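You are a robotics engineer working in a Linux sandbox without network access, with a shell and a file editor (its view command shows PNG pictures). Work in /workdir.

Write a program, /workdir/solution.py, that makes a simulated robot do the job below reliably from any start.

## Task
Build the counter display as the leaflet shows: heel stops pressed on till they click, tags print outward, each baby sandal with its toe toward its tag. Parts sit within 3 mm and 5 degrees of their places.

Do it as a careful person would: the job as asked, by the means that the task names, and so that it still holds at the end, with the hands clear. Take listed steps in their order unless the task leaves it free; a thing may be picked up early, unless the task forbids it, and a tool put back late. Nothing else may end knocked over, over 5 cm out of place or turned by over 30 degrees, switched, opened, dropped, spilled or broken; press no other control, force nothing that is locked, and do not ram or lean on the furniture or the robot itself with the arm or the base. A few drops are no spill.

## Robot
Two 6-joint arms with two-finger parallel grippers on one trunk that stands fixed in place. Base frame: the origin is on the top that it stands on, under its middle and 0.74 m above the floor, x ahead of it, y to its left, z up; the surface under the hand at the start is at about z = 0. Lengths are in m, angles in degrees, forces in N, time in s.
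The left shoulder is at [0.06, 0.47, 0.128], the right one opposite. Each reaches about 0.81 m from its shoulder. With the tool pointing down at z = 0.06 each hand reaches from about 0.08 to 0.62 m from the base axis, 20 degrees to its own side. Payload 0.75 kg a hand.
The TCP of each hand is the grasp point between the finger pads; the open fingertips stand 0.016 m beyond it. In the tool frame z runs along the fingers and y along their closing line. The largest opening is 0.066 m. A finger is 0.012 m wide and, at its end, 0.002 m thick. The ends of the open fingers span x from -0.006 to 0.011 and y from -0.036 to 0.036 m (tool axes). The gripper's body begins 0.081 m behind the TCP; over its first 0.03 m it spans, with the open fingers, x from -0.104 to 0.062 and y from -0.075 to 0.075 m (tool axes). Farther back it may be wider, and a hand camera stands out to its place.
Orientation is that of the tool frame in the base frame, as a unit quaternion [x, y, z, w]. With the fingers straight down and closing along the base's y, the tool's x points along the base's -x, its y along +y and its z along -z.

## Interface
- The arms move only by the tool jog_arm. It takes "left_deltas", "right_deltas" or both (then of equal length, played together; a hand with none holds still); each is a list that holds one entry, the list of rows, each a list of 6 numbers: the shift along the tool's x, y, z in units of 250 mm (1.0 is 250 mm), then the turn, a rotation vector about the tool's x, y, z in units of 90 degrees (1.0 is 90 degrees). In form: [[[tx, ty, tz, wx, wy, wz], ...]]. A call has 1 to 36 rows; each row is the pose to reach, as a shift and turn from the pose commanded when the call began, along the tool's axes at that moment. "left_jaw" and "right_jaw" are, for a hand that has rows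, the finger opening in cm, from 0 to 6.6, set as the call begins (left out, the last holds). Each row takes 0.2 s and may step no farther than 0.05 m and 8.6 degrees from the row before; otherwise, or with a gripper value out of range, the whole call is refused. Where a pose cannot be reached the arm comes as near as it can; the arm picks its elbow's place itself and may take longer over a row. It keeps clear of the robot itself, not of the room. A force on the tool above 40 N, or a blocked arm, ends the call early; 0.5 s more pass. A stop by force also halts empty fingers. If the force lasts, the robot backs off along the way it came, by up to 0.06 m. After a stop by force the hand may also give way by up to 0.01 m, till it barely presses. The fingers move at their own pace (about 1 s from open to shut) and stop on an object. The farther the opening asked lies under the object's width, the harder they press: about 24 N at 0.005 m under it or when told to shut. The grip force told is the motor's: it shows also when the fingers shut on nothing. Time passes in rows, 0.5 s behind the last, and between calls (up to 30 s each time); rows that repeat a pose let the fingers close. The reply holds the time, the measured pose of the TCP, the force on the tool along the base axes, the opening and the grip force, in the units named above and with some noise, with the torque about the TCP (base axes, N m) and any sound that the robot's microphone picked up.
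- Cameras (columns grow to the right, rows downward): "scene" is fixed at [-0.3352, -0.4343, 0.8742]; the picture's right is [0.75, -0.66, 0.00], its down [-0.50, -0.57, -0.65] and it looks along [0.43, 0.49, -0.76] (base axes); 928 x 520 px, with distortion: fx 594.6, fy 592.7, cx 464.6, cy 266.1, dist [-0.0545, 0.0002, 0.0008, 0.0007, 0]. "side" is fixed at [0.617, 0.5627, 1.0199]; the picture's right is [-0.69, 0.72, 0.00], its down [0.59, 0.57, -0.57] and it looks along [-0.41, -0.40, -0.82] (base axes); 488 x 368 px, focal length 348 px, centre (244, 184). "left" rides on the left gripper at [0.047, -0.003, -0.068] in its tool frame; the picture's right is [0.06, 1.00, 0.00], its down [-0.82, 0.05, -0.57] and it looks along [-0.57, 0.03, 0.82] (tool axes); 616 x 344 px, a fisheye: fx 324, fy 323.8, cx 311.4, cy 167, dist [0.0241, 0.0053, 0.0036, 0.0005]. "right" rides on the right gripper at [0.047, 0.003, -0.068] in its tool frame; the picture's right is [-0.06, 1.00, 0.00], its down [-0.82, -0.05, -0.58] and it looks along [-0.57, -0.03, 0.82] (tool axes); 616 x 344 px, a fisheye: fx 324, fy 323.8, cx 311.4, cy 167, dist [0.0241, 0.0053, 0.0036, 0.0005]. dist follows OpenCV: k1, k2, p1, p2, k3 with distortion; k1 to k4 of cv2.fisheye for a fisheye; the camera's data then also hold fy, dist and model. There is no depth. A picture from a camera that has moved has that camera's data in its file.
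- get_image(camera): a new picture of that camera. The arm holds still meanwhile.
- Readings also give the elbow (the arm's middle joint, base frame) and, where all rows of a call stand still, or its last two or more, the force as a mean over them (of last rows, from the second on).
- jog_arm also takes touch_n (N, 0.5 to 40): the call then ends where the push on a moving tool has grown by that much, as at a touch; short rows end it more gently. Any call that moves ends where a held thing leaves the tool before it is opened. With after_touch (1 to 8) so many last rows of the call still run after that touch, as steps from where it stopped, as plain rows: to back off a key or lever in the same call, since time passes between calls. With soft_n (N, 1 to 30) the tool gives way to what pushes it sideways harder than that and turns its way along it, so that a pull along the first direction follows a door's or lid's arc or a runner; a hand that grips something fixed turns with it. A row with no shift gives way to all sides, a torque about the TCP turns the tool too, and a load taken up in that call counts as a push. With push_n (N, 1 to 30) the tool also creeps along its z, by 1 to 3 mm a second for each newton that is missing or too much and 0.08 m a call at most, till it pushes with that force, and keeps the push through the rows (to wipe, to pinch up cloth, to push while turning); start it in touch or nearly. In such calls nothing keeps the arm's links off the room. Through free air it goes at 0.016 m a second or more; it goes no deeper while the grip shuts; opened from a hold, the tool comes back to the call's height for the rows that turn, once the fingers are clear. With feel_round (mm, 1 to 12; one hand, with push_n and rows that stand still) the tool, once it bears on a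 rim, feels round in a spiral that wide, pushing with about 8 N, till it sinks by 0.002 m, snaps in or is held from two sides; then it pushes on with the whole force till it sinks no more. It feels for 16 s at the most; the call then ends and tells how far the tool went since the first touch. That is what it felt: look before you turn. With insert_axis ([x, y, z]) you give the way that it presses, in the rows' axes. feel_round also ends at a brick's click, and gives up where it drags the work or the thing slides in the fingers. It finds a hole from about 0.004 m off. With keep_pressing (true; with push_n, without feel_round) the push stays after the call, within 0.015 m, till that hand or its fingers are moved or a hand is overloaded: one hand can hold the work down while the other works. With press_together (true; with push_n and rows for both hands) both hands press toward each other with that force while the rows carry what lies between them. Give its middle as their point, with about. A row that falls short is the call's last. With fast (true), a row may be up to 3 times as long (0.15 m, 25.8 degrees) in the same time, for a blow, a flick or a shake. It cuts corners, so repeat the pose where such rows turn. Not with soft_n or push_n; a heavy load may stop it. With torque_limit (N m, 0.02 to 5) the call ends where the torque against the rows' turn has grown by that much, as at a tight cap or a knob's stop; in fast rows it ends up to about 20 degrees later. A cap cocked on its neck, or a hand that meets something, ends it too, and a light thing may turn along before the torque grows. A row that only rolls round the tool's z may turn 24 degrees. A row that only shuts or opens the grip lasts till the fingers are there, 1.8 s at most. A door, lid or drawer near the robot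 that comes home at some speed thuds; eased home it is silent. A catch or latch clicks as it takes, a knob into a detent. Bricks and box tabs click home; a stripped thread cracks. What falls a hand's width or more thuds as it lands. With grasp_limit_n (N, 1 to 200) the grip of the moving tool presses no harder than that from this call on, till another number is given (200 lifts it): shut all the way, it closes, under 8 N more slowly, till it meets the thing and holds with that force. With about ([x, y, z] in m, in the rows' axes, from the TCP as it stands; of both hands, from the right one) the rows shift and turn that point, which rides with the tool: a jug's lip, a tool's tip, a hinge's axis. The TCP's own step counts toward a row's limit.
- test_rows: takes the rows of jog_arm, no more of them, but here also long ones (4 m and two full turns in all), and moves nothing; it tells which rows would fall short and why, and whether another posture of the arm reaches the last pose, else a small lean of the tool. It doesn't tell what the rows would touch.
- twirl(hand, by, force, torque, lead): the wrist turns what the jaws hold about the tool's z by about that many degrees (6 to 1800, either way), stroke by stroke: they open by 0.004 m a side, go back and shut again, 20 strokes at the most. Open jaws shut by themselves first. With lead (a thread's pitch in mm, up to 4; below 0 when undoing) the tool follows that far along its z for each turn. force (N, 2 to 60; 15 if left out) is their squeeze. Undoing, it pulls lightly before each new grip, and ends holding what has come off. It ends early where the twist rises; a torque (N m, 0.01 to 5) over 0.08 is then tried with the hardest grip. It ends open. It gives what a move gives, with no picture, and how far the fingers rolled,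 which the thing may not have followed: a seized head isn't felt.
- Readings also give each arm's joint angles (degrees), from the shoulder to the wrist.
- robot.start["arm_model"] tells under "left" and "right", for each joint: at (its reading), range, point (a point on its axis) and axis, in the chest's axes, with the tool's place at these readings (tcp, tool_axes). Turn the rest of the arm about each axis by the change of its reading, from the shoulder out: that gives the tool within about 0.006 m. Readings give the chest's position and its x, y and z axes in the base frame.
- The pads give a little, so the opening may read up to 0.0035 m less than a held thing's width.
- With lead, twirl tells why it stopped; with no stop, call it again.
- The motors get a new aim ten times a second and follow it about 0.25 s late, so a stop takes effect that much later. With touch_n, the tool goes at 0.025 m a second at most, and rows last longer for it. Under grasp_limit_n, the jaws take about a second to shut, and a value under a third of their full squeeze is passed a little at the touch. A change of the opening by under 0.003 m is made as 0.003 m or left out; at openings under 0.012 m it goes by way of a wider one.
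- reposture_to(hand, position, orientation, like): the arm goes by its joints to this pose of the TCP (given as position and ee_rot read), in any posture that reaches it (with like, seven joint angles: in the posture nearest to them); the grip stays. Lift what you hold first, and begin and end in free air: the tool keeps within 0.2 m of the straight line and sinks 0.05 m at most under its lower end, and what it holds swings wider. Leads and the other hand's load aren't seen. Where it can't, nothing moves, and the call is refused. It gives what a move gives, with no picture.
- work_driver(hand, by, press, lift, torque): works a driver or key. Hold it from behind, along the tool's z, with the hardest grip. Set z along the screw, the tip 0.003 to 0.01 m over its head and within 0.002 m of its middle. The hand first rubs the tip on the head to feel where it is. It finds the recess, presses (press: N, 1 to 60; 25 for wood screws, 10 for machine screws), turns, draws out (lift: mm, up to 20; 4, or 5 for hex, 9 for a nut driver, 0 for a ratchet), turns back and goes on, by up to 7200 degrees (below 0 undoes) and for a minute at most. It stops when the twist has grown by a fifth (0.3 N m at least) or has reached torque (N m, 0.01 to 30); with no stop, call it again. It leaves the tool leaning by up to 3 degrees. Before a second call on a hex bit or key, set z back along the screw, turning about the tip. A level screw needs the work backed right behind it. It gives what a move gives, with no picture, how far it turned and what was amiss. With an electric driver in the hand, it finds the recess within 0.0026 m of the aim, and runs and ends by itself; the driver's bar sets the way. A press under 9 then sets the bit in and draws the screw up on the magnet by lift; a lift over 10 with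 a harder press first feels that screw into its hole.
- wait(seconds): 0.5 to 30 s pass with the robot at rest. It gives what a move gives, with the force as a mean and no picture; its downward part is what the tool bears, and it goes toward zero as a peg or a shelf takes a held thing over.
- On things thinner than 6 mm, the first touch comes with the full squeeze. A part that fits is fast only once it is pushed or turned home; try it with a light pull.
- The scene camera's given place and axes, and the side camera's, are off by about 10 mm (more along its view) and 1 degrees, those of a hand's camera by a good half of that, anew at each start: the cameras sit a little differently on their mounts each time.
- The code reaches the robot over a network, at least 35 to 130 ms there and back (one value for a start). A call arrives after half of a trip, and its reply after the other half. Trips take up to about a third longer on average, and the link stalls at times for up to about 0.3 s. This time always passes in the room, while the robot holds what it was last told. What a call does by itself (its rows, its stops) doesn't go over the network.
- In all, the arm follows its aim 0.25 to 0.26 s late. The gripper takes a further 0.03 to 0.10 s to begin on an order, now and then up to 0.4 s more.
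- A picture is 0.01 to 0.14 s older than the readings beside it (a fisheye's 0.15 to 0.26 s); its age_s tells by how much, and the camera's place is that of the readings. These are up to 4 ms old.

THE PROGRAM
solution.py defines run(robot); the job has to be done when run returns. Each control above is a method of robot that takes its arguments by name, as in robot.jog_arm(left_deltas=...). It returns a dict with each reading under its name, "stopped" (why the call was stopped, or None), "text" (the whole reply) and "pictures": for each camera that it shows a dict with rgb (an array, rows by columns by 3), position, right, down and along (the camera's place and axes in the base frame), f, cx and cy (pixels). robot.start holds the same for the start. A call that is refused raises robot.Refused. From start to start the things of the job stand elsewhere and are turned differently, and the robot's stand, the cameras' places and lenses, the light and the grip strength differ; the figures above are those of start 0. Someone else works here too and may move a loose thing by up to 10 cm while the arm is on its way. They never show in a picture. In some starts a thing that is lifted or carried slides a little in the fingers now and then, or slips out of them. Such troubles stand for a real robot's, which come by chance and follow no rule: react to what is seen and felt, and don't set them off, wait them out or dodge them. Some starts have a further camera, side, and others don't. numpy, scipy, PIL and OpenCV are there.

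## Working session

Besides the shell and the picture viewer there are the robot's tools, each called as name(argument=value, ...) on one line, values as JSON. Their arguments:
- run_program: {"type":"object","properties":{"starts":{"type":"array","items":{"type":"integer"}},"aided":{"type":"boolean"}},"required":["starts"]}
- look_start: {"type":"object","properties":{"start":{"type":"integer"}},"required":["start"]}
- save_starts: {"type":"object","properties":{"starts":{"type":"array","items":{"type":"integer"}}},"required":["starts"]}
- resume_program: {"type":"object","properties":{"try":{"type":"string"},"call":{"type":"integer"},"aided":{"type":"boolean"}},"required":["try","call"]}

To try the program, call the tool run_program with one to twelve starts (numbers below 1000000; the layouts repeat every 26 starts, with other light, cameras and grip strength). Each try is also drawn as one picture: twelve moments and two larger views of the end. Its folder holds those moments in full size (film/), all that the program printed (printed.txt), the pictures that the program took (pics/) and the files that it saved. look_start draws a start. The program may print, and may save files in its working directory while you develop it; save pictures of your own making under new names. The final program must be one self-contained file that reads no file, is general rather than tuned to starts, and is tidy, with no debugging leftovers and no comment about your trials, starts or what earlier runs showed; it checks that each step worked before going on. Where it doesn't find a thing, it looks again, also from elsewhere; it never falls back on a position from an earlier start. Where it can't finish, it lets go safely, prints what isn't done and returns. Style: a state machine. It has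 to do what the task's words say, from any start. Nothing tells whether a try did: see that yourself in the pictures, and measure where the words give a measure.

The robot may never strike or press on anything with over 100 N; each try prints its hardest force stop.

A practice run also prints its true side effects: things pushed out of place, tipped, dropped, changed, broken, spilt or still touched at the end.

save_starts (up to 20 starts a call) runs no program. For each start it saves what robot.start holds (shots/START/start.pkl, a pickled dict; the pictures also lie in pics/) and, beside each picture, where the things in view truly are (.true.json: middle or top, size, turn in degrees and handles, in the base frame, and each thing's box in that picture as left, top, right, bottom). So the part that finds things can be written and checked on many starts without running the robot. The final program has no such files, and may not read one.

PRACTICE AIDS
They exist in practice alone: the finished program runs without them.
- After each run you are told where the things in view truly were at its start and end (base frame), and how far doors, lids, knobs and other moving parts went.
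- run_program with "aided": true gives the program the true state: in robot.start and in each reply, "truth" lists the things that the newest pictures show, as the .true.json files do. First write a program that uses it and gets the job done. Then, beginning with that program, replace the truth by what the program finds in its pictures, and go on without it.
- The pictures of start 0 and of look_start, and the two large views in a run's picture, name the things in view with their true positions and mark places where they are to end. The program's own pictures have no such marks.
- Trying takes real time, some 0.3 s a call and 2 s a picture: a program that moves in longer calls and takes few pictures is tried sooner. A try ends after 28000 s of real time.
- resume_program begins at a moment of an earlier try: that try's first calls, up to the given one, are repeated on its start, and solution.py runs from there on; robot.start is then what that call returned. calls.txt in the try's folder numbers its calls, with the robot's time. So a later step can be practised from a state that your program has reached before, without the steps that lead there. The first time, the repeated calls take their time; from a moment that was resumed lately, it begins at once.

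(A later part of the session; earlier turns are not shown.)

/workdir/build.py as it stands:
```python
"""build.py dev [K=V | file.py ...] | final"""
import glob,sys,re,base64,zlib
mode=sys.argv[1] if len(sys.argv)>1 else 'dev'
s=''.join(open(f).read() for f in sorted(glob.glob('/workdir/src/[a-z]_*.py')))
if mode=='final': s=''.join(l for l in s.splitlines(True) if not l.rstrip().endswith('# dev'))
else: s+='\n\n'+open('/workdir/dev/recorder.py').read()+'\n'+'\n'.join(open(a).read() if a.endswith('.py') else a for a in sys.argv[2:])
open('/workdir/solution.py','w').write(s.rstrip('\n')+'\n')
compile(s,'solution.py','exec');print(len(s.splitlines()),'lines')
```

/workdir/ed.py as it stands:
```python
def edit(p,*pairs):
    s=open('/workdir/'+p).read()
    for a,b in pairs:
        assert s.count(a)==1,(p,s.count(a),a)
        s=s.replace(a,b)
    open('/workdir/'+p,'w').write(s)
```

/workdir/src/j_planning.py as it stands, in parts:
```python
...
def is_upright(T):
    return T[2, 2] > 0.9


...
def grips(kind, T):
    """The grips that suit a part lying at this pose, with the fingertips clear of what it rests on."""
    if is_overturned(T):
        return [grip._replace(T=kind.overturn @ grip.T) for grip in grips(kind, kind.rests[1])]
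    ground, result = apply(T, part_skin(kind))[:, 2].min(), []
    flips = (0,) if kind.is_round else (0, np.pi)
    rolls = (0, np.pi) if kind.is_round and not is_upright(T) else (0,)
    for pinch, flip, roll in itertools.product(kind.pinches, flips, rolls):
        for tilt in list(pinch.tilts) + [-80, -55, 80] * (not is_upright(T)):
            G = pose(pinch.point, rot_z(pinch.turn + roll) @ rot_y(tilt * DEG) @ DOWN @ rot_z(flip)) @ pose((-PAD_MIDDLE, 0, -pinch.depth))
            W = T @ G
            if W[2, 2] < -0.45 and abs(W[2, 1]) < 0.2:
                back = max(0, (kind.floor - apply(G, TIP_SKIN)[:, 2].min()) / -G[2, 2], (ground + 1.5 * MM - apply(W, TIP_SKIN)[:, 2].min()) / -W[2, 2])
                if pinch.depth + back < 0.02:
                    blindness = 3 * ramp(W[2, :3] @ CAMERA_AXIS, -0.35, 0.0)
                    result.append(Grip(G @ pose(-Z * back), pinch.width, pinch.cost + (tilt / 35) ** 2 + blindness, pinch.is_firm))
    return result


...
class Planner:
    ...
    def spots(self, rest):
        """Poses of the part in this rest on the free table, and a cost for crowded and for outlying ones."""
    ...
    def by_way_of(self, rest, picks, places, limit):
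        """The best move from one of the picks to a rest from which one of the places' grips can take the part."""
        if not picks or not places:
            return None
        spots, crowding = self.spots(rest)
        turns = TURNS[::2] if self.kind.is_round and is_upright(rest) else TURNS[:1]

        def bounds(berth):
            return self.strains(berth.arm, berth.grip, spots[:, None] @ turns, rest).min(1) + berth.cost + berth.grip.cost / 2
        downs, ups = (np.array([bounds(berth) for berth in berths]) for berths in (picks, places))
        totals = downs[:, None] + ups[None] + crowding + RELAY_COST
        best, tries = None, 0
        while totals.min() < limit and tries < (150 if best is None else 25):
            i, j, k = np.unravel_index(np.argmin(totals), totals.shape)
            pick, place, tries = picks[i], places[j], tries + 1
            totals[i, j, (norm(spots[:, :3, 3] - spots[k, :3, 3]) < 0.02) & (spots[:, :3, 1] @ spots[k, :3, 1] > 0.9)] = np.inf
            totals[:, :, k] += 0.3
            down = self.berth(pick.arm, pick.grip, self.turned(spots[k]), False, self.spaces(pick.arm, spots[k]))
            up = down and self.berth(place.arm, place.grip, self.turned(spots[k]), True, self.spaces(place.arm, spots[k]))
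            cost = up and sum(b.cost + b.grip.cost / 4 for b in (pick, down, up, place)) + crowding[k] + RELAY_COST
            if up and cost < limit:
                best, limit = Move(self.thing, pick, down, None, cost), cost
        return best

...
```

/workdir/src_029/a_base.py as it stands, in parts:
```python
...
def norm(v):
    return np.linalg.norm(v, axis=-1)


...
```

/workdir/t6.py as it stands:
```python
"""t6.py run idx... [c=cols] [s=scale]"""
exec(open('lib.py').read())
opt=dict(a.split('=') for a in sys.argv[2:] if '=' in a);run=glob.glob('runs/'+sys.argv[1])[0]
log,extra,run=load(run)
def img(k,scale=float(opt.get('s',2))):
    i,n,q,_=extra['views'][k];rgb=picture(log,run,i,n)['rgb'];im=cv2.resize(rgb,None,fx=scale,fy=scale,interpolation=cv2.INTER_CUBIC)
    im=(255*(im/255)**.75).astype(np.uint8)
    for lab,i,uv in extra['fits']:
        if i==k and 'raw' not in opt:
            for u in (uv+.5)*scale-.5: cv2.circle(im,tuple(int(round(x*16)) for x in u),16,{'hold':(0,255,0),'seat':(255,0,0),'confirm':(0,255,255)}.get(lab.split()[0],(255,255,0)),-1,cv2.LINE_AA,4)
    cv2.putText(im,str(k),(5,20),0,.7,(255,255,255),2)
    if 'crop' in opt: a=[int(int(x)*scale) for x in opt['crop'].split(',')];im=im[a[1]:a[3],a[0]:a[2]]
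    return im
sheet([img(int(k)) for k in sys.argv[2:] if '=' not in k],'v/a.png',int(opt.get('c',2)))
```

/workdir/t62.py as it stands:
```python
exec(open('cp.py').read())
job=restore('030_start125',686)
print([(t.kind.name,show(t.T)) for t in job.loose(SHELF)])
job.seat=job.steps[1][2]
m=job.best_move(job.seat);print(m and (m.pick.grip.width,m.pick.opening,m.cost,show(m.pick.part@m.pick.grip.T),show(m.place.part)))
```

resume_program(try="030_start125", call=686)

```text
start 125: the program ran to its end; ended at 1242 s after 59 calls; force stops 0; side effects: none; picture: runs/031_start125/film.png
truly, at the start (base frame, m): short post middle [0.431, 0.028, 0.024], turned 37.0 degrees; short post middle [0.298, -0.296, 0.024], turned -95.0 degrees; display shelf middle [0.271, 0.195, 0.009], turned -94.0 degrees; article tag middle [0.34, -0.239, 0.017], turned -171.0 degrees; baby sandal middle [0.495, -0.425, 0.028], turned 162.0 degrees; medium post middle [0.443, 0.346, 0.042], turned 138.0 degrees; medium post middle [0.525, 0.328, 0.042], turned 136.0 degrees; display shelf middle [0.206, 0.306, 0.009], turned -89.0 degrees; article tag middle [0.317, -0.466, 0.017], turned 151.0 degrees; baby sandal middle [0.189, -0.331, 0.024], turned -104.0 degrees; tall post middle [0.336, 0.301, 0.059], turned -56.0 degrees; tall post middle [0.446, 0.234, 0.059], turned -124.0 degrees; display shelf middle [0.315, 0.483, 0.009], turned -126.0 degrees; article tag middle [0.425, -0.305, 0.017], turned -160.0 degrees; baby sandal middle [0.211, -0.212, 0.027], turned -66.0 degrees; heel stop middle [0.352, -0.341, 0.011], turned 135.0 degrees
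truly, at the end (base frame, m): short post middle [0.325, 0.085, 0.048], turned 30.0 degrees; short post middle [0.225, 0.085, 0.048], turned -73.0 degrees; display shelf middle [0.275, -0.085, 0.143], turned -91.0 degrees; article tag middle [0.34, -0.239, 0.017], turned -171.0 degrees; baby sandal middle [0.495, -0.425, 0.028], turned 162.0 degrees; medium post middle [0.326, 0.0, 0.066], turned 101.0 degrees; medium post middle [0.225, 0.0, 0.066], turned 71.0 degrees; display shelf middle [0.275, 0.0, 0.108], turned -90.0 degrees; article tag middle [0.317, -0.466, 0.017], turned 151.0 degrees; baby sandal middle [0.189, -0.331, 0.024], turned -104.0 degrees; tall post middle [0.225, -0.085, 0.083], turned -107.0 degrees; tall post middle [0.325, -0.085, 0.083], turned -157.0 degrees; display shelf middle [0.276, 0.084, 0.073], turned -90.0 degrees; article tag middle [0.425, -0.305, 0.017], turned -160.0 degrees; baby sandal middle [0.211, -0.212, 0.027], turned -66.0 degrees; heel stop middle [0.352, -0.341, 0.011], turned 135.0 degrees
```

```bash
cd /workdir && grep -v "miss \|still" runs/031_start125/notes.txt | cut -c1-160 | head -32; python3 t6.py 031_start125 0 1 2 3 c=2 s=0.8
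```

```text
686 t0 MOVE shelf (278.3 177.1 0.5 | 0.0 0.1 0.6) -> relay (76.0 -164.0 0.0 | 0.0 0.0 90.0) left tilt 0 0 open 20 cost 0.1 0.7
689 t1160   confirm v0 38/48 [ 0.7 -0.2  0.1 -0.  -0.2 -0.1]
690 t1161   down 19 [ 0.6 -1.1  0.7] 3.2
691 t1162   down 10 [ 0.6  0.3 -0.2] 2.7
692 t1163   down 6 [-0.4  0.9 -0.5] 2.5
693 t1164   down 0 [ 0.2  0.3 -0.3] 8.5
694 t1166   grip 0.0047 27.9 [ 0.3 -0.6 -0.1]
697 t1169   hold + 18 v1 25/28 [-0.4 -0.1 -0.1 -0.2 -1.3  0.4]
697 t1169 MOVE shelf (276.9 179.5 26.8 | -0.3 0.4 0.4) -> relay (76.0 -164.0 0.0 | 0.0 0.0 90.0) left tilt 0 1 open 20 cost 0.1 0.7
701 t1181   hold + 12 v2 27/35 [-0.7  0.   6.  -0.7  0.8  0.1]
703 t1182   hold + 28 v3 33/35 [ 0.4 -0.1 -0.1 -0.5 -1.1 -0.1]
703 t1182 MOVE shelf (77.1 -161.7 14.4 | -0.2 -2.2 90.0) -> relay (76.0 -164.0 0.0 | 0.0 0.0 90.0) left tilt 2 2 open 20 cost 0.1 0.3
706 t1185   hold + 34 v4 34/35 [-0.1 -0.1 -0.1 -0.2  0.3 -0.1]
710 t1191    sink 15.1 -> -0.9 [-0.2, 8.7, 2.3]
714 t1194   confirm v5 50/52 [-0.7  0.5 -0.   0.   0.  -0.1]
714 t1194 MOVE shelf (75.3 -163.5 -0.0 | 0.0 -0.0 89.9) -> shelf in the right column right tilt 0 0 open 66 cost 0.1 0.1
718 t1206   confirm v6 54/54 [-0.2 -0.3  0.3 -0.  -0.  -0.1]
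719 t1208   down 27 [-0.1  0.8 -1.2] 1.9
720 t1209   down 18 [-0.8 -0.8 -1. ] 3.4
721 t1210   down 6 [ 0.4 -0.5 -1.4] 3.0
722 t1212   down 0 [-0.7 -1.3 -1.8] 6.3
723 t1213   grip 0.0571 27.5 [ 2.1 -1.1 -1.8]
726 t1216   hold + 48 v7 49/50 [-0.5  0.1  0.2 -0.1 -0.  -0.3]
726 t1216 MOVE shelf (74.4 -163.6 38.2 | 0.4 0.3 90.0) -> shelf in the right column right tilt 0 0 open 66 cost 0.1 0.1
729 t1224   hold + 48 v8 48/50 [ 0.3 -0.   0.2  0.2 -0.3 -0.1]
729 t1224   seat v8 0/0 [0. 0. 0. 0. 0. 0.]
740 t1237    sink 15.8 -> -2.3 [-2.1, -4.0, 0.8]
741 t1238   set [ 0.5  0.9  0.1 -0.   0.   0.1] [3.6, 5.8, 5.0] 27.8
745 t1242   seat v9 3/3 [ 0.1  0.   0.1 -0.  -0.   0. ]
745 t1242   verify shelf v9 66/72 [-0.1  0.7  0.5 -0.2  0.  -0.5]
745 t1242 END cpu 11
```

View /workdir/v/a.png

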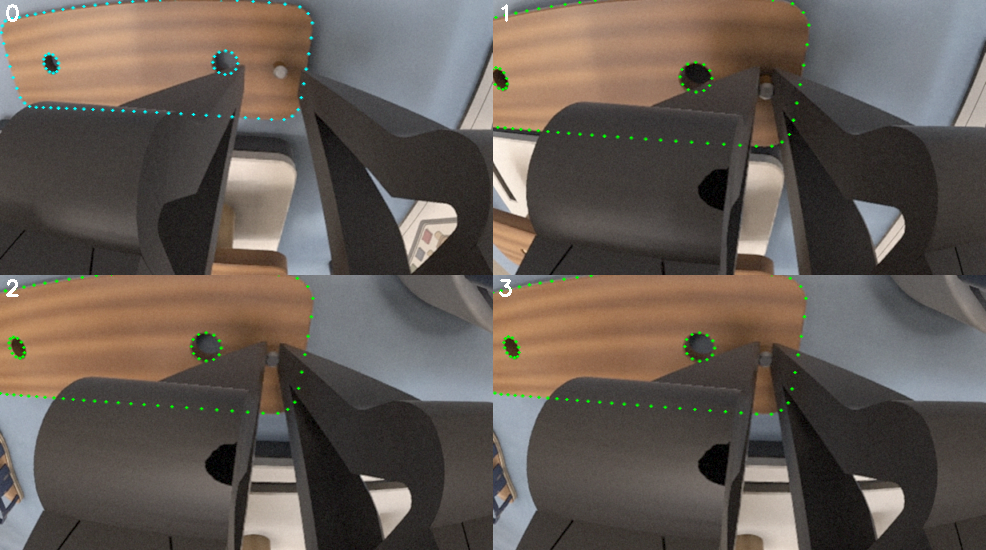

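```bash
cd /workdir && cat > e7.py <<'EOF'
from ed import edit
edit('src/j_planning.py',
("""        spots, crowding = self.spots(rest)
""","""        spots, crowding = self.spots(rest)
        crowding += 40 * norm(spots[:, :3, 3] - self.thing.T[:3, 3]) * (not picks[0].grip.is_firm)
"""),
("[-80, -55, 80] * (not is_upright(T))","[-80, -55, 80] * (pinch.is_firm and not is_upright(T))"))
EOF
python3 e7.py; python3 t62.py; for r in runs/030_* runs/029_*; do echo $r $(stat -c '%y' $r/pics/$(ls $r/pics | head -1) | cut -c12-19) $(stat -c '%y' $r/notes.txt $r/film.png | cut -c12-19) $(stat -c '%y' $r/cp/$(ls $r/cp | sort -n | head -1) | cut -c12-19) $(tail -1 $r/notes.txt); done
```

```text
[('shelf', '(278.3 177.1 0.5 | 0.02 0.10 0.56)')]
(0.006, np.float64(0.02), np.float64(30.08342691505431), '(353.4 175.4 25.3 | -179.90 -0.02 90.56)', '(88.0 124.0 0.0 | 0.00 0.00 90.00)')
runs/030_start122 00:00:00 04:11:47 00:00:00 03:49:43 838 t1329 END cpu 128
runs/030_start124 00:00:00 04:08:27 00:00:00 03:49:57 712 t1185 END cpu 116
runs/030_start125 00:00:00 04:26:36 00:00:00 03:49:55 1346 t2249 END cpu 539
runs/030_start126 00:00:00 04:16:07 00:00:00 03:49:56 1018 t1589 END cpu 181
runs/029_start119 00:00:00 03:12:16 00:00:00 02:52:21 846 t1302 END cpu 115
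runs/029_start120 00:00:00 03:08:44 00:00:00 02:52:22 748 t1152 END cpu 103
runs/029_start121 00:00:00 03:09:51 00:00:00 02:52:23 785 t1210 END cpu 107
runs/029_start142 00:00:00 03:12:42 00:00:00 02:52:30 816 t1394 END cpu 155
```

```bash
cd /workdir && python3 build.py dev && cp -r src src_032 && df -h . | tail -1 && du -sh runs && free -g | head -2
```

```text
2567 lines
/dev/vda        252G  8.2G   73G  11% /
6.6G	runs
               total        used        free      shared  buff/cache   available
Mem:               3           0           3           0           0           3
```

run_program(starts=[127,128,129,234,235,236,237,238,239,240,241,242])

```text
start 127: the program ran to its end; ended at 1785 s after 904 calls; force stops 0; side effects: none; picture: runs/032_start127/film.png
truly, at the start (base frame, m): short post middle [0.473, 0.054, 0.024], turned -28.0 degrees; short post middle [0.398, -0.428, 0.024], turned -92.0 degrees; display shelf middle [0.292, 0.186, 0.009], turned -84.0 degrees; article tag middle [0.596, -0.389, 0.017], turned -80.0 degrees; baby sandal middle [0.398, -0.307, 0.028], turned -101.0 degrees; medium post middle [0.49, 0.207, 0.042], turned -142.0 degrees; medium post middle [0.312, 0.437, 0.042], turned 25.0 degrees; display shelf middle [0.18, 0.294, 0.009], turned -100.0 degrees; article tag middle [0.417, -0.477, 0.017], turned 158.0 degrees; baby sandal middle [0.206, -0.338, 0.024], turned 71.0 degrees; tall post middle [0.428, 0.197, 0.059], turned -83.0 degrees; tall post middle [0.438, 0.25, 0.059], turned -104.0 degrees; display shelf middle [0.48, 0.44, 0.009], turned 83.0 degrees; article tag middle [0.301, -0.424, 0.017], turned -60.0 degrees; baby sandal middle [0.215, -0.218, 0.027], turned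 -120.0 degrees; heel stop middle [0.49, -0.183, 0.011], turned 33.0 degrees
truly, at the end (base frame, m): short post middle [0.375, 0.085, 0.048], turned -19.0 degrees; short post middle [0.275, 0.085, 0.048], turned 16.0 degrees; display shelf middle [0.325, 0.085, 0.073], turned -90.0 degrees; article tag middle [0.208, 0.086, 0.033], turned -90.0 degrees; baby sandal middle [0.317, 0.085, 0.101], turned -90.0 degrees; medium post middle [0.275, 0.0, 0.066], turned -32.0 degrees; medium post middle [0.375, 0.0, 0.066], turned -19.0 degrees; display shelf middle [0.325, -0.085, 0.143], turned -89.0 degrees; article tag middle [0.209, 0.001, 0.033], turned -90.0 degrees; baby sandal middle [0.317, 0.001, 0.132], turned -89.0 degrees; tall post middle [0.275, -0.085, 0.083], turned -119.0 degrees; tall post middle [0.375, -0.085, 0.083], turned -130.0 degrees; display shelf middle [0.326, 0.001, 0.108], turned -89.0 degrees; article tag middle [0.208, -0.084, 0.033], turned -90.0 degrees; baby sandal middle [0.317, -0.084, 0.17], turned -90.0 degrees; heel stop middle [0.401, 0.001, 0.119], turned 57.0 degrees
Trouble: the left arm was stopped: stopped in row 12 (left hand): the held thing left the tool; the commanded pose is now the measured one.
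The blue sandal in the middle column sits badly and is placed again.
The display is built.

start 128: the program ran to its end; ended at 1629 s after 793 calls; force stops 0; side effects: none; picture: runs/032_start128/film.png
truly, at the start (base frame, m): short post middle [0.407, 0.259, 0.024], turned -124.0 degrees; short post middle [0.535, -0.305, 0.024], turned 130.0 degrees; display shelf middle [0.141, 0.183, 0.009], turned -85.0 degrees; article tag middle [0.352, -0.421, 0.017], turned -8.0 degrees; baby sandal middle [0.28, -0.324, 0.028], turned -83.0 degrees; medium post middle [0.242, 0.323, 0.042], turned 36.0 degrees; medium post middle [0.206, 0.496, 0.042], turned 126.0 degrees; display shelf middle [0.113, 0.287, 0.009], turned -81.0 degrees; article tag middle [0.295, -0.267, 0.017], turned 172.0 degrees; baby sandal middle [0.108, -0.304, 0.024], turned 111.0 degrees; tall post middle [0.411, 0.208, 0.059], turned -98.0 degrees; tall post middle [0.472, 0.218, 0.059], turned -100.0 degrees; display shelf middle [0.408, 0.387, 0.009], turned -84.0 degrees; article tag middle [0.35, -0.185, 0.017], turned -47.0 degrees; baby sandal middle [0.203, -0.195, 0.027], turned -81.0 degrees; heel stop middle [0.401, -0.171, 0.011], turned 123.0 degrees
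truly, at the end (base frame, m): short post middle [0.225, 0.085, 0.048], turned 72.0 degrees; short post middle [0.325, 0.085, 0.048], turned -176.0 degrees; display shelf middle [0.276, 0.0, 0.108], turned -90.0 degrees; article tag middle [0.158, 0.085, 0.033], turned -90.0 degrees; baby sandal middle [0.267, 0.085, 0.101], turned -89.0 degrees; medium post middle [0.325, 0.0, 0.066], turned 12.0 degrees; medium post middle [0.225, 0.0, 0.066], turned -13.0 degrees; display shelf middle [0.276, -0.084, 0.143], turned -90.0 degrees; article tag middle [0.158, 0.001, 0.033], turned -90.0 degrees; baby sandal middle [0.268, 0.001, 0.132], turned -90.0 degrees; tall post middle [0.325, -0.085, 0.083], turned -123.0 degrees; tall post middle [0.225, -0.085, 0.083], turned -151.0 degrees; display shelf middle [0.276, 0.085, 0.073], turned -90.0 degrees; article tag middle [0.158, -0.084, 0.033], turned -90.0 degrees; baby sandal middle [0.268, -0.084, 0.17], turned -90.0 degrees; heel stop middle [0.351, -0.084, 0.154], turned -165.0 degrees
Trouble: the left arm was stopped: stopped in row 5 (left hand): the held thing left the tool; the commanded pose is now the measured one.
The red sandal in the left column sits badly and is placed again.
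The display is built.

start 129: the program did not end by itself; ended at 180 s after 86 calls; force stops 0; side effects: none; picture: runs/032_start129/film.png
truly, at the start (base frame, m): short post middle [0.495, -0.202, 0.024], turned 34.0 degrees; short post middle [0.489, -0.084, 0.024], turned -110.0 degrees; display shelf middle [0.235, 0.133, 0.009], turned 80.0 degrees; article tag middle [0.542, -0.399, 0.017], turned -122.0 degrees; baby sandal middle [0.261, -0.398, 0.028], turned -91.0 degrees; medium post middle [0.489, -0.01, 0.042], turned 156.0 degrees; medium post middle [0.571, 0.185, 0.042], turned -170.0 degrees; display shelf middle [0.541, 0.343, 0.009], turned 17.0 degrees; article tag middle [0.378, -0.352, 0.017], turned -173.0 degrees; baby sandal middle [0.279, -0.467, 0.024], turned -93.0 degrees; tall post middle [0.401, 0.123, 0.059], turned -87.0 degrees; tall post middle [0.435, 0.246, 0.059], turned -62.0 degrees; display shelf middle [0.244, 0.363, 0.009], turned -60.0 degrees; article tag middle [0.371, -0.283, 0.017], turned 95.0 degrees; baby sandal middle [0.205, -0.321, 0.027], turned -81.0 degrees; heel stop middle [0.327, -0.297, 0.011], turned 52.0 degrees
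truly, at the end (base frame, m): short post middle [0.495, -0.202, 0.024], turned 34.0 degrees; short post middle [0.489, -0.084, 0.024], turned -110.0 degrees; display shelf middle [0.235, 0.133, 0.009], turned 80.0 degrees; article tag middle [0.542, -0.399, 0.017], turned -122.0 degrees; baby sandal middle [0.261, -0.398, 0.028], turned -91.0 degrees; medium post middle [0.489, -0.01, 0.042], turned 156.0 degrees; medium post middle [0.571, 0.185, 0.042], turned -170.0 degrees; display shelf middle [0.541, 0.343, 0.009], turned 17.0 degrees; article tag middle [0.378, -0.352, 0.017], turned -173.0 degrees; baby sandal middle [0.279, -0.467, 0.024], turned -93.0 degrees; tall post middle [0.401, 0.123, 0.059], turned -87.0 degrees; tall post middle [0.435, 0.246, 0.059], turned -62.0 degrees; display shelf middle [0.244, 0.363, 0.009], turned -60.0 degrees; article tag middle [0.371, -0.283, 0.017], turned 95.0 degrees; baby sandal middle [0.205, -0.321, 0.027], turned -81.0 degrees; heel stop middle [0.327, -0.297, 0.011], turned 52.0 degrees

start 234: the program ran to its end; ended at 1681 s after 851 calls; force stops 0; side effects: none; picture: runs/032_start234/film.png
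truly, at the start (base frame, m): short post middle [0.472, 0.132, 0.024], turned 48.0 degrees; short post middle [0.489, 0.301, 0.024], turned 144.0 degrees; display shelf middle [0.195, 0.303, 0.009], turned -91.0 degrees; article tag middle [0.541, -0.256, 0.017], turned -38.0 degrees; baby sandal middle [0.081, -0.281, 0.028], turned -166.0 degrees; medium post middle [0.421, 0.489, 0.042], turned -59.0 degrees; medium post middle [0.412, 0.423, 0.042], turned 36.0 degrees; display shelf middle [0.283, 0.417, 0.009], turned -84.0 degrees; article tag middle [0.423, -0.091, 0.017], turned 161.0 degrees; baby sandal middle [0.451, -0.324, 0.024], turned 100.0 degrees; tall post middle [0.476, 0.354, 0.059], turned -70.0 degrees; tall post middle [0.485, 0.421, 0.059], turned -74.0 degrees; display shelf middle [0.225, 0.562, 0.009], turned 81.0 degrees; article tag middle [0.478, 0.025, 0.017], turned 135.0 degrees; baby sandal middle [0.3, -0.095, 0.027], turned 83.0 degrees; heel stop middle [0.38, -0.223, 0.011], turned 16.0 degrees
truly, at the end (base frame, m): short post middle [0.375, 0.185, 0.048], turned 65.0 degrees; display shelf middle [0.325, 0.099, 0.108], turned -90.0 degrees; article tag middle [0.208, 0.185, 0.033], turned -90.0 degrees; baby sandal middle [0.318, 0.185, 0.101], turned -90.0 degrees; medium post middle [0.375, 0.099, 0.066], turned -100.0 degrees; medium post middle [0.275, 0.1, 0.066], turned -9.0 degrees; display shelf middle [0.325, 0.185, 0.073], turned -90.0 degrees; article tag middle [0.209, 0.099, 0.033], turned -90.0 degrees; baby sandal middle [0.317, 0.1, 0.132], turned -90.0 degrees; tall post middle [0.275, 0.015, 0.083], turned -119.0 degrees; tall post middle [0.376, 0.015, 0.083], turned -126.0 degrees; display shelf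 middle [0.326, 0.015, 0.143], turned -89.0 degrees; article tag middle [0.208, 0.016, 0.033], turned -90.0 degrees; baby sandal middle [0.316, 0.016, 0.17], turned -90.0 degrees; heel stop middle [0.401, 0.015, 0.154], turned 34.0 degrees; heel stop middle [0.4, 0.186, 0.084], turned 7.0 degrees
Trouble: the heel stop is not where it was.
The green sandal in the right column sits badly and is placed again.
The display is built.

start 235: the program ran to its end; ended at 4314 s after 1909 calls; force stops 0; side effects: none; picture: runs/032_start235/film.png
truly, at the start (base frame, m): short post middle [0.424, 0.391, 0.024], turned -152.0 degrees; short post middle [0.418, 0.091, 0.024], turned 90.0 degrees; display shelf middle [0.22, 0.602, 0.009], turned 62.0 degrees; article tag middle [0.377, -0.237, 0.017], turned 12.0 degrees; baby sandal middle [0.341, -0.131, 0.028], turned -82.0 degrees; medium post middle [0.437, 0.225, 0.042], turned -145.0 degrees; medium post middle [0.336, 0.354, 0.042], turned 61.0 degrees; display shelf middle [0.184, 0.341, 0.009], turned -84.0 degrees; article tag middle [0.397, -0.046, 0.017], turned 110.0 degrees; baby sandal middle [0.068, -0.209, 0.024], turned 152.0 degrees; tall post middle [0.349, 0.417, 0.059], turned -55.0 degrees; tall post middle [0.515, 0.46, 0.059], turned -69.0 degrees; display shelf middle [0.406, 0.59, 0.009], turned -21.0 degrees; article tag middle [0.179, -0.306, 0.017], turned 30.0 degrees; baby sandal middle [0.164, -0.052, 0.027], turned -82.0 degrees; heel stop middle [0.449, -0.325, 0.011], turned -79.0 degrees
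truly, at the end (base frame, m): short post middle [0.225, 0.235, 0.048], turned 166.0 degrees; short post middle [0.325, 0.235, 0.048], turned 109.0 degrees; display shelf middle [0.275, 0.15, 0.108], turned -90.0 degrees; article tag middle [0.158, 0.234, 0.033], turned -90.0 degrees; baby sandal middle [0.041, 0.154, 0.021], turned 123.0 degrees; medium post middle [0.225, 0.15, 0.066], turned -62.0 degrees; medium post middle [0.325, 0.149, 0.066], turned 67.0 degrees; display shelf middle [0.275, 0.064, 0.143], turned -90.0 degrees; article tag middle [0.158, 0.149, 0.033], turned -89.0 degrees; baby sandal middle [0.267, 0.15, 0.132], turned -90.0 degrees; tall post middle [0.325, 0.065, 0.083], turned -103.0 degrees; tall post middle [0.225, 0.065, 0.083], turned -125.0 degrees; display shelf middle [0.274, 0.236, 0.073], turned -90.0 degrees; article tag middle [0.158, 0.065, 0.033], turned -90.0 degrees; baby sandal middle [0.267, 0.066, 0.17], turned -90.0 degrees; heel stop middle [0.35, 0.149, 0.119], turned 37.0 degrees
Trouble: the short post is not where it was.
Trouble: the left arm was stopped: stopped in row 3 (left hand): the held thing left the tool; the commanded pose is now the measured one.
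Trouble: the left arm was stopped: stopped in row 10 (left hand): the held thing left the tool; the commanded pose is now the measured one.
The green sandal in the right column sits badly and is placed again.
Trouble: no sandal can be found and gripped.
Trouble: no sandal can be found and gripped.
Trouble: no sandal can be found and gripped.
Trouble: no sandal can be found and gripped.
Trouble: no sandal can be found and gripped.
Trouble: no sandal can be found and gripped.
Trouble: no sandal can be found and gripped.
Trouble: no sandal can be found and gripped.
Trouble: no sandal can be found and gripped.
Trouble: no sandal can be found and gripped.
Trouble: no sandal can be found and gripped.
Trouble: no sandal can be found and gripped.
Trouble: no sandal can be found and gripped.
Not done: red sandal in the left column.

start 236: the program ran to its end; ended at 1554 s after 753 calls; force stops 0; side effects: none; picture: runs/032_start236/film.png
truly, at the start (base frame, m): short post middle [0.444, 0.07, 0.024], turned 90.0 degrees; short post middle [0.59, -0.378, 0.024], turned -117.0 degrees; display shelf middle [0.271, 0.091, 0.009], turned -94.0 degrees; article tag middle [0.148, -0.587, 0.017], turned 91.0 degrees; baby sandal middle [0.237, -0.389, 0.028], turned -84.0 degrees; medium post middle [0.512, 0.333, 0.042], turned -100.0 degrees; medium post middle [0.461, -0.102, 0.042], turned 65.0 degrees; display shelf middle [0.285, 0.181, 0.009], turned -96.0 degrees; article tag middle [0.594, -0.451, 0.017], turned -24.0 degrees; baby sandal middle [0.353, -0.481, 0.024], turned 2.0 degrees; tall post middle [0.414, 0.156, 0.059], turned -91.0 degrees; tall post middle [0.432, 0.211, 0.059], turned -81.0 degrees; display shelf middle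 [0.311, 0.312, 0.009], turned -67.0 degrees; article tag middle [0.421, -0.582, 0.017], turned -110.0 degrees; baby sandal middle [0.179, -0.312, 0.027], turned -88.0 degrees; heel stop middle [0.34, -0.359, 0.011], turned -139.0 degrees
truly, at the end (base frame, m): short post middle [0.275, -0.015, 0.048], turned 139.0 degrees; short post middle [0.375, -0.015, 0.048], turned 117.0 degrees; display shelf middle [0.325, -0.1, 0.108], turned -89.0 degrees; article tag middle [0.208, -0.014, 0.033], turned -90.0 degrees; baby sandal middle [0.317, -0.015, 0.101], turned -90.0 degrees; medium post middle [0.275, -0.1, 0.066], turned -163.0 degrees; medium post middle [0.375, -0.1, 0.066], turned 63.0 degrees; display shelf middle [0.325, -0.016, 0.073], turned -90.0 degrees; article tag middle [0.208, -0.099, 0.033], turned -90.0 degrees; baby sandal middle [0.318, -0.101, 0.132], turned -90.0 degrees; tall post middle [0.375, -0.185, 0.083], turned 2.0 degrees; tall post middle [0.275, -0.185, 0.083], turned 147.0 degrees; display shelf middle [0.325, -0.185, 0.143], turned -89.0 degrees; article tag middle [0.208, -0.184, 0.033], turned -90.0 degrees; baby sandal middle [0.317, -0.186, 0.17], turned -90.0 degrees; heel stop middle [0.4, -0.099, 0.119], turned -122.0 degrees
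Trouble: the red sandal is not where it was.
The display is built.

start 237: the program did not end by itself; ended at 366 s after 111 calls; force stops 0; side effects: none; picture: runs/032_start237/film.png
truly, at the start (base frame, m): short post middle [0.46, -0.068, 0.024], turned -39.0 degrees; short post middle [0.469, 0.199, 0.024], turned -31.0 degrees; display shelf middle [0.239, 0.203, 0.009], turned -87.0 degrees; article tag middle [0.343, -0.279, 0.017], turned 147.0 degrees; baby sandal middle [0.183, -0.286, 0.028], turned -88.0 degrees; medium post middle [0.586, 0.263, 0.042], turned -94.0 degrees; medium post middle [0.508, 0.37, 0.042], turned 94.0 degrees; display shelf middle [0.28, 0.293, 0.009], turned -89.0 degrees; article tag middle [0.3, -0.202, 0.017], turned -109.0 degrees; baby sandal middle [0.235, -0.367, 0.024], turned -99.0 degrees; tall post middle [0.436, 0.305, 0.059], turned -111.0 degrees; tall post middle [0.399, 0.223, 0.059], turned -74.0 degrees; display shelf middle [0.224, 0.447, 0.009], turned -166.0 degrees; article tag middle [0.465, 0.01, 0.017], turned -82.0 degrees; baby sandal middle [0.201, -0.203, 0.027], turned -88.0 degrees; heel stop middle [0.388, -0.161, 0.011], turned -106.0 degrees
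truly, at the end (base frame, m): short post middle [0.46, -0.068, 0.024], turned -39.0 degrees; short post middle [0.469, 0.199, 0.024], turned -31.0 degrees; display shelf middle [0.239, 0.203, 0.009], turned -87.0 degrees; article tag middle [0.343, -0.279, 0.017], turned 147.0 degrees; baby sandal middle [0.183, -0.286, 0.028], turned -88.0 degrees; medium post middle [0.586, 0.263, 0.042], turned -94.0 degrees; medium post middle [0.508, 0.37, 0.042], turned 94.0 degrees; display shelf middle [0.28, 0.293, 0.009], turned -89.0 degrees; article tag middle [0.3, -0.202, 0.017], turned -109.0 degrees; baby sandal middle [0.235, -0.367, 0.024], turned -99.0 degrees; tall post middle [0.436, 0.305, 0.059], turned -111.0 degrees; tall post middle [0.399, 0.223, 0.059], turned -74.0 degrees; display shelf middle [0.224, 0.447, 0.009], turned -166.0 degrees; article tag middle [0.465, 0.01, 0.017], turned -82.0 degrees; baby sandal middle [0.201, -0.203, 0.027], turned -88.0 degrees; heel stop middle [0.388, -0.161, 0.011], turned -106.0 degrees

start 238: the program did not end by itself; ended at 301 s after 111 calls; force stops 0; side effects: none; picture: runs/032_start238/film.png
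truly, at the start (base frame, m): short post middle [0.524, 0.302, 0.024], turned -10.0 degrees; short post middle [0.489, 0.214, 0.024], turned 162.0 degrees; display shelf middle [0.258, 0.204, 0.009], turned -91.0 degrees; article tag middle [0.605, -0.277, 0.017], turned -97.0 degrees; baby sandal middle [0.45, -0.411, 0.028], turned -108.0 degrees; medium post middle [0.451, 0.146, 0.042], turned -99.0 degrees; medium post middle [0.233, 0.419, 0.042], turned 34.0 degrees; display shelf middle [0.271, 0.283, 0.009], turned -89.0 degrees; article tag middle [0.481, -0.136, 0.017], turned 3.0 degrees; baby sandal middle [0.408, -0.253, 0.024], turned -12.0 degrees; tall post middle [0.353, 0.346, 0.059], turned -73.0 degrees; tall post middle [0.406, 0.281, 0.059], turned -109.0 degrees; display shelf middle [0.4, 0.423, 0.009], turned -93.0 degrees; article tag middle [0.657, -0.251, 0.017], turned 14.0 degrees; baby sandal middle [0.244, -0.229, 0.027], turned -74.0 degrees; heel stop middle [0.485, -0.272, 0.011], turned -58.0 degrees
truly, at the end (base frame, m): short post middle [0.524, 0.302, 0.024], turned -10.0 degrees; short post middle [0.489, 0.214, 0.024], turned 162.0 degrees; display shelf middle [0.258, 0.204, 0.009], turned -91.0 degrees; article tag middle [0.605, -0.277, 0.017], turned -97.0 degrees; baby sandal middle [0.45, -0.411, 0.028], turned -108.0 degrees; medium post middle [0.451, 0.146, 0.042], turned -99.0 degrees; medium post middle [0.233, 0.419, 0.042], turned 34.0 degrees; display shelf middle [0.271, 0.283, 0.009], turned -89.0 degrees; article tag middle [0.481, -0.136, 0.017], turned 3.0 degrees; baby sandal middle [0.408, -0.253, 0.024], turned -12.0 degrees; tall post middle [0.353, 0.346, 0.059], turned -73.0 degrees; tall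 post middle [0.406, 0.281, 0.059], turned -109.0 degrees; display shelf middle [0.4, 0.423, 0.009], turned -93.0 degrees; article tag middle [0.657, -0.251, 0.017], turned 14.0 degrees; baby sandal middle [0.244, -0.229, 0.027], turned -74.0 degrees; heel stop middle [0.485, -0.272, 0.011], turned -58.0 degrees

start 239: the program did not end by itself; ended at 370 s after 110 calls; force stops 0; side effects: none; picture: runs/032_start239/film.png
truly, at the start (base frame, m): short post middle [0.457, 0.073, 0.024], turned 5.0 degrees; short post middle [0.522, -0.261, 0.024], turned 89.0 degrees; display shelf middle [0.06, 0.14, 0.009], turned -105.0 degrees; article tag middle [0.352, -0.384, 0.017], turned -57.0 degrees; baby sandal middle [0.249, -0.252, 0.028], turned -90.0 degrees; medium post middle [0.594, 0.353, 0.042], turned 59.0 degrees; medium post middle [0.42, 0.499, 0.042], turned -47.0 degrees; display shelf middle [0.278, 0.333, 0.009], turned -82.0 degrees; article tag middle [0.466, -0.216, 0.017], turned -8.0 degrees; baby sandal middle [0.195, -0.369, 0.024], turned -1.0 degrees; tall post middle [0.437, 0.318, 0.059], turned -124.0 degrees; tall post middle [0.501, 0.344, 0.059], turned -104.0 degrees; display shelf middle [0.263, 0.472, 0.009], turned -61.0 degrees; article tag middle [0.461, -0.324, 0.017], turned 92.0 degrees; baby sandal middle [0.184, -0.163, 0.027], turned -104.0 degrees; heel stop middle [0.386, -0.289, 0.011], turned -104.0 degrees
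truly, at the end (base frame, m): short post middle [0.457, 0.073, 0.024], turned 5.0 degrees; short post middle [0.522, -0.261, 0.024], turned 89.0 degrees; display shelf middle [0.06, 0.14, 0.009], turned -105.0 degrees; article tag middle [0.352, -0.384, 0.017], turned -57.0 degrees; baby sandal middle [0.249, -0.252, 0.028], turned -90.0 degrees; medium post middle [0.594, 0.353, 0.042], turned 59.0 degrees; medium post middle [0.42, 0.499, 0.042], turned -47.0 degrees; display shelf middle [0.278, 0.333, 0.009], turned -82.0 degrees; article tag middle [0.466, -0.216, 0.017], turned -8.0 degrees; baby sandal middle [0.195, -0.369, 0.024], turned -1.0 degrees; tall post middle [0.437, 0.318, 0.059], turned -124.0 degrees; tall post middle [0.501, 0.344, 0.059], turned -104.0 degrees; display shelf middle [0.263, 0.472, 0.009], turned -61.0 degrees; article tag middle [0.461, -0.324, 0.017], turned 92.0 degrees; baby sandal middle [0.184, -0.163, 0.027], turned -104.0 degrees; heel stop middle [0.386, -0.289, 0.011], turned -104.0 degrees

start 240: the program did not end by itself; ended at 198 s after 101 calls; force stops 0; side effects: none; picture: runs/032_start240/film.png
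truly, at the start (base frame, m): short post middle [0.483, 0.251, 0.024], turned 124.0 degrees; short post middle [0.365, -0.125, 0.024], turned 99.0 degrees; display shelf middle [0.318, 0.285, 0.009], turned -95.0 degrees; article tag middle [0.522, -0.236, 0.017], turned -69.0 degrees; baby sandal middle [0.212, -0.204, 0.028], turned -70.0 degrees; medium post middle [0.45, 0.356, 0.042], turned -40.0 degrees; medium post middle [0.574, 0.47, 0.042], turned -129.0 degrees; display shelf middle [0.262, 0.39, 0.009], turned -80.0 degrees; article tag middle [0.399, -0.333, 0.017], turned -26.0 degrees; baby sandal middle [0.145, -0.354, 0.024], turned 79.0 degrees; tall post middle [0.398, 0.407, 0.059], turned -100.0 degrees; tall post middle [0.574, 0.368, 0.059], turned -90.0 degrees; display shelf middle [0.34, 0.586, 0.009], turned 40.0 degrees; article tag middle [0.411, -0.259, 0.017], turned -7.0 degrees; baby sandal middle [0.197, -0.103, 0.027], turned -95.0 degrees; heel stop middle [0.533, -0.141, 0.011], turned -62.0 degrees
truly, at the end (base frame, m): short post middle [0.483, 0.251, 0.024], turned 124.0 degrees; short post middle [0.365, -0.125, 0.024], turned 99.0 degrees; display shelf middle [0.318, 0.285, 0.009], turned -95.0 degrees; article tag middle [0.522, -0.236, 0.017], turned -69.0 degrees; baby sandal middle [0.212, -0.204, 0.028], turned -70.0 degrees; medium post middle [0.45, 0.356, 0.042], turned -40.0 degrees; medium post middle [0.574, 0.47, 0.042], turned -129.0 degrees; display shelf middle [0.262, 0.39, 0.009], turned -80.0 degrees; article tag middle [0.399, -0.333, 0.017], turned -26.0 degrees; baby sandal middle [0.145, -0.354, 0.024], turned 79.0 degrees; tall post middle [0.398, 0.407, 0.059], turned -100.0 degrees;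 tall post middle [0.574, 0.368, 0.059], turned -90.0 degrees; display shelf middle [0.34, 0.586, 0.009], turned 40.0 degrees; article tag middle [0.411, -0.259, 0.017], turned -7.0 degrees; baby sandal middle [0.197, -0.103, 0.027], turned -95.0 degrees; heel stop middle [0.533, -0.141, 0.011], turned -62.0 degrees

start 241: the program did not end by itself; ended at 298 s after 110 calls; force stops 0; side effects: none; picture: runs/032_start241/film.png
truly, at the start (base frame, m): short post middle [0.464, 0.084, 0.024], turned 132.0 degrees; short post middle [0.48, -0.276, 0.024], turned 12.0 degrees; display shelf middle [0.188, 0.281, 0.009], turned -90.0 degrees; article tag middle [0.41, -0.106, 0.017], turned -105.0 degrees; baby sandal middle [0.404, -0.333, 0.028], turned 172.0 degrees; medium post middle [0.527, 0.493, 0.042], turned -110.0 degrees; medium post middle [0.571, 0.421, 0.042], turned -40.0 degrees; display shelf middle [0.266, 0.374, 0.009], turned -77.0 degrees; article tag middle [0.471, -0.068, 0.017], turned -161.0 degrees; baby sandal middle [0.092, -0.281, 0.024], turned -139.0 degrees; tall post middle [0.436, 0.32, 0.059], turned -82.0 degrees; tall post middle [0.445, 0.432, 0.059], turned -52.0 degrees; display shelf middle [0.232, 0.513, 0.009], turned -122.0 degrees; article tag middle [0.505, -0.339, 0.017], turned 67.0 degrees; baby sandal middle [0.202, -0.14, 0.027], turned -96.0 degrees; heel stop middle [0.373, -0.203, 0.011], turned 138.0 degrees
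truly, at the end (base frame, m): short post middle [0.464, 0.084, 0.024], turned 132.0 degrees; short post middle [0.48, -0.276, 0.024], turned 12.0 degrees; display shelf middle [0.188, 0.281, 0.009], turned -90.0 degrees; article tag middle [0.41, -0.106, 0.017], turned -105.0 degrees; baby sandal middle [0.404, -0.333, 0.028], turned 172.0 degrees; medium post middle [0.527, 0.493, 0.042], turned -110.0 degrees; medium post middle [0.571, 0.421, 0.042], turned -40.0 degrees; display shelf middle [0.266, 0.374, 0.009], turned -77.0 degrees; article tag middle [0.471, -0.068, 0.017], turned -161.0 degrees; baby sandal middle [0.092, -0.281, 0.024], turned -139.0 degrees; tall post middle [0.436, 0.32, 0.059], turned -82.0 degrees; tall post middle [0.445, 0.432, 0.059], turned -52.0 degrees; display shelf middle [0.232, 0.513, 0.009], turned -122.0 degrees; article tag middle [0.505, -0.339, 0.017], turned 67.0 degrees; baby sandal middle [0.202, -0.14, 0.027], turned -96.0 degrees; heel stop middle [0.373, -0.203, 0.011], turned 138.0 degrees

start 242: the program did not end by itself; ended at 176 s after 82 calls; force stops 0; side effects: none; picture: runs/032_start242/film.png
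truly, at the start (base frame, m): short post middle [0.42, -0.114, 0.024], turned -178.0 degrees; short post middle [0.584, -0.271, 0.024], turned 13.0 degrees; display shelf middle [0.261, 0.274, 0.009], turned -84.0 degrees; article tag middle [0.336, -0.308, 0.017], turned -148.0 degrees; baby sandal middle [0.248, -0.23, 0.028], turned -97.0 degrees; medium post middle [0.294, 0.357, 0.042], turned -142.0 degrees; medium post middle [0.41, 0.461, 0.042], turned 58.0 degrees; display shelf middle [0.191, 0.416, 0.009], turned 178.0 degrees; article tag middle [0.511, -0.351, 0.017], turned -10.0 degrees; baby sandal middle [0.212, -0.408, 0.024], turned 177.0 degrees; tall post middle [0.421, 0.265, 0.059], turned -69.0 degrees; tall post middle [0.536, 0.298, 0.059], turned -63.0 degrees; display shelf middle [0.627, 0.385, 0.009], turned -7.0 degrees; article tag middle [0.475, 0.028, 0.017], turned 145.0 degrees; baby sandal middle [0.265, -0.136, 0.027], turned -84.0 degrees; heel stop middle [0.509, -0.299, 0.011], turned -73.0 degrees
truly, at the end (base frame, m): short post middle [0.42, -0.114, 0.024], turned -178.0 degrees; short post middle [0.584, -0.271, 0.024], turned 13.0 degrees; display shelf middle [0.261, 0.274, 0.009], turned -84.0 degrees; article tag middle [0.336, -0.308, 0.017], turned -148.0 degrees; baby sandal middle [0.248, -0.23, 0.028], turned -97.0 degrees; medium post middle [0.294, 0.357, 0.042], turned -142.0 degrees; medium post middle [0.41, 0.461, 0.042], turned 58.0 degrees; display shelf middle [0.191, 0.416, 0.009], turned 178.0 degrees; article tag middle [0.511, -0.351, 0.017], turned -10.0 degrees; baby sandal middle [0.212, -0.408, 0.024], turned 177.0 degrees; tall post middle [0.421, 0.265, 0.059], turned -69.0 degrees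; tall post middle [0.536, 0.298, 0.059], turned -63.0 degrees; display shelf middle [0.627, 0.385, 0.009], turned -7.0 degrees; article tag middle [0.475, 0.028, 0.017], turned 145.0 degrees; baby sandal middle [0.265, -0.136, 0.027], turned -84.0 degrees; heel stop middle [0.509, -0.299, 0.011], turned -73.0 degrees
```

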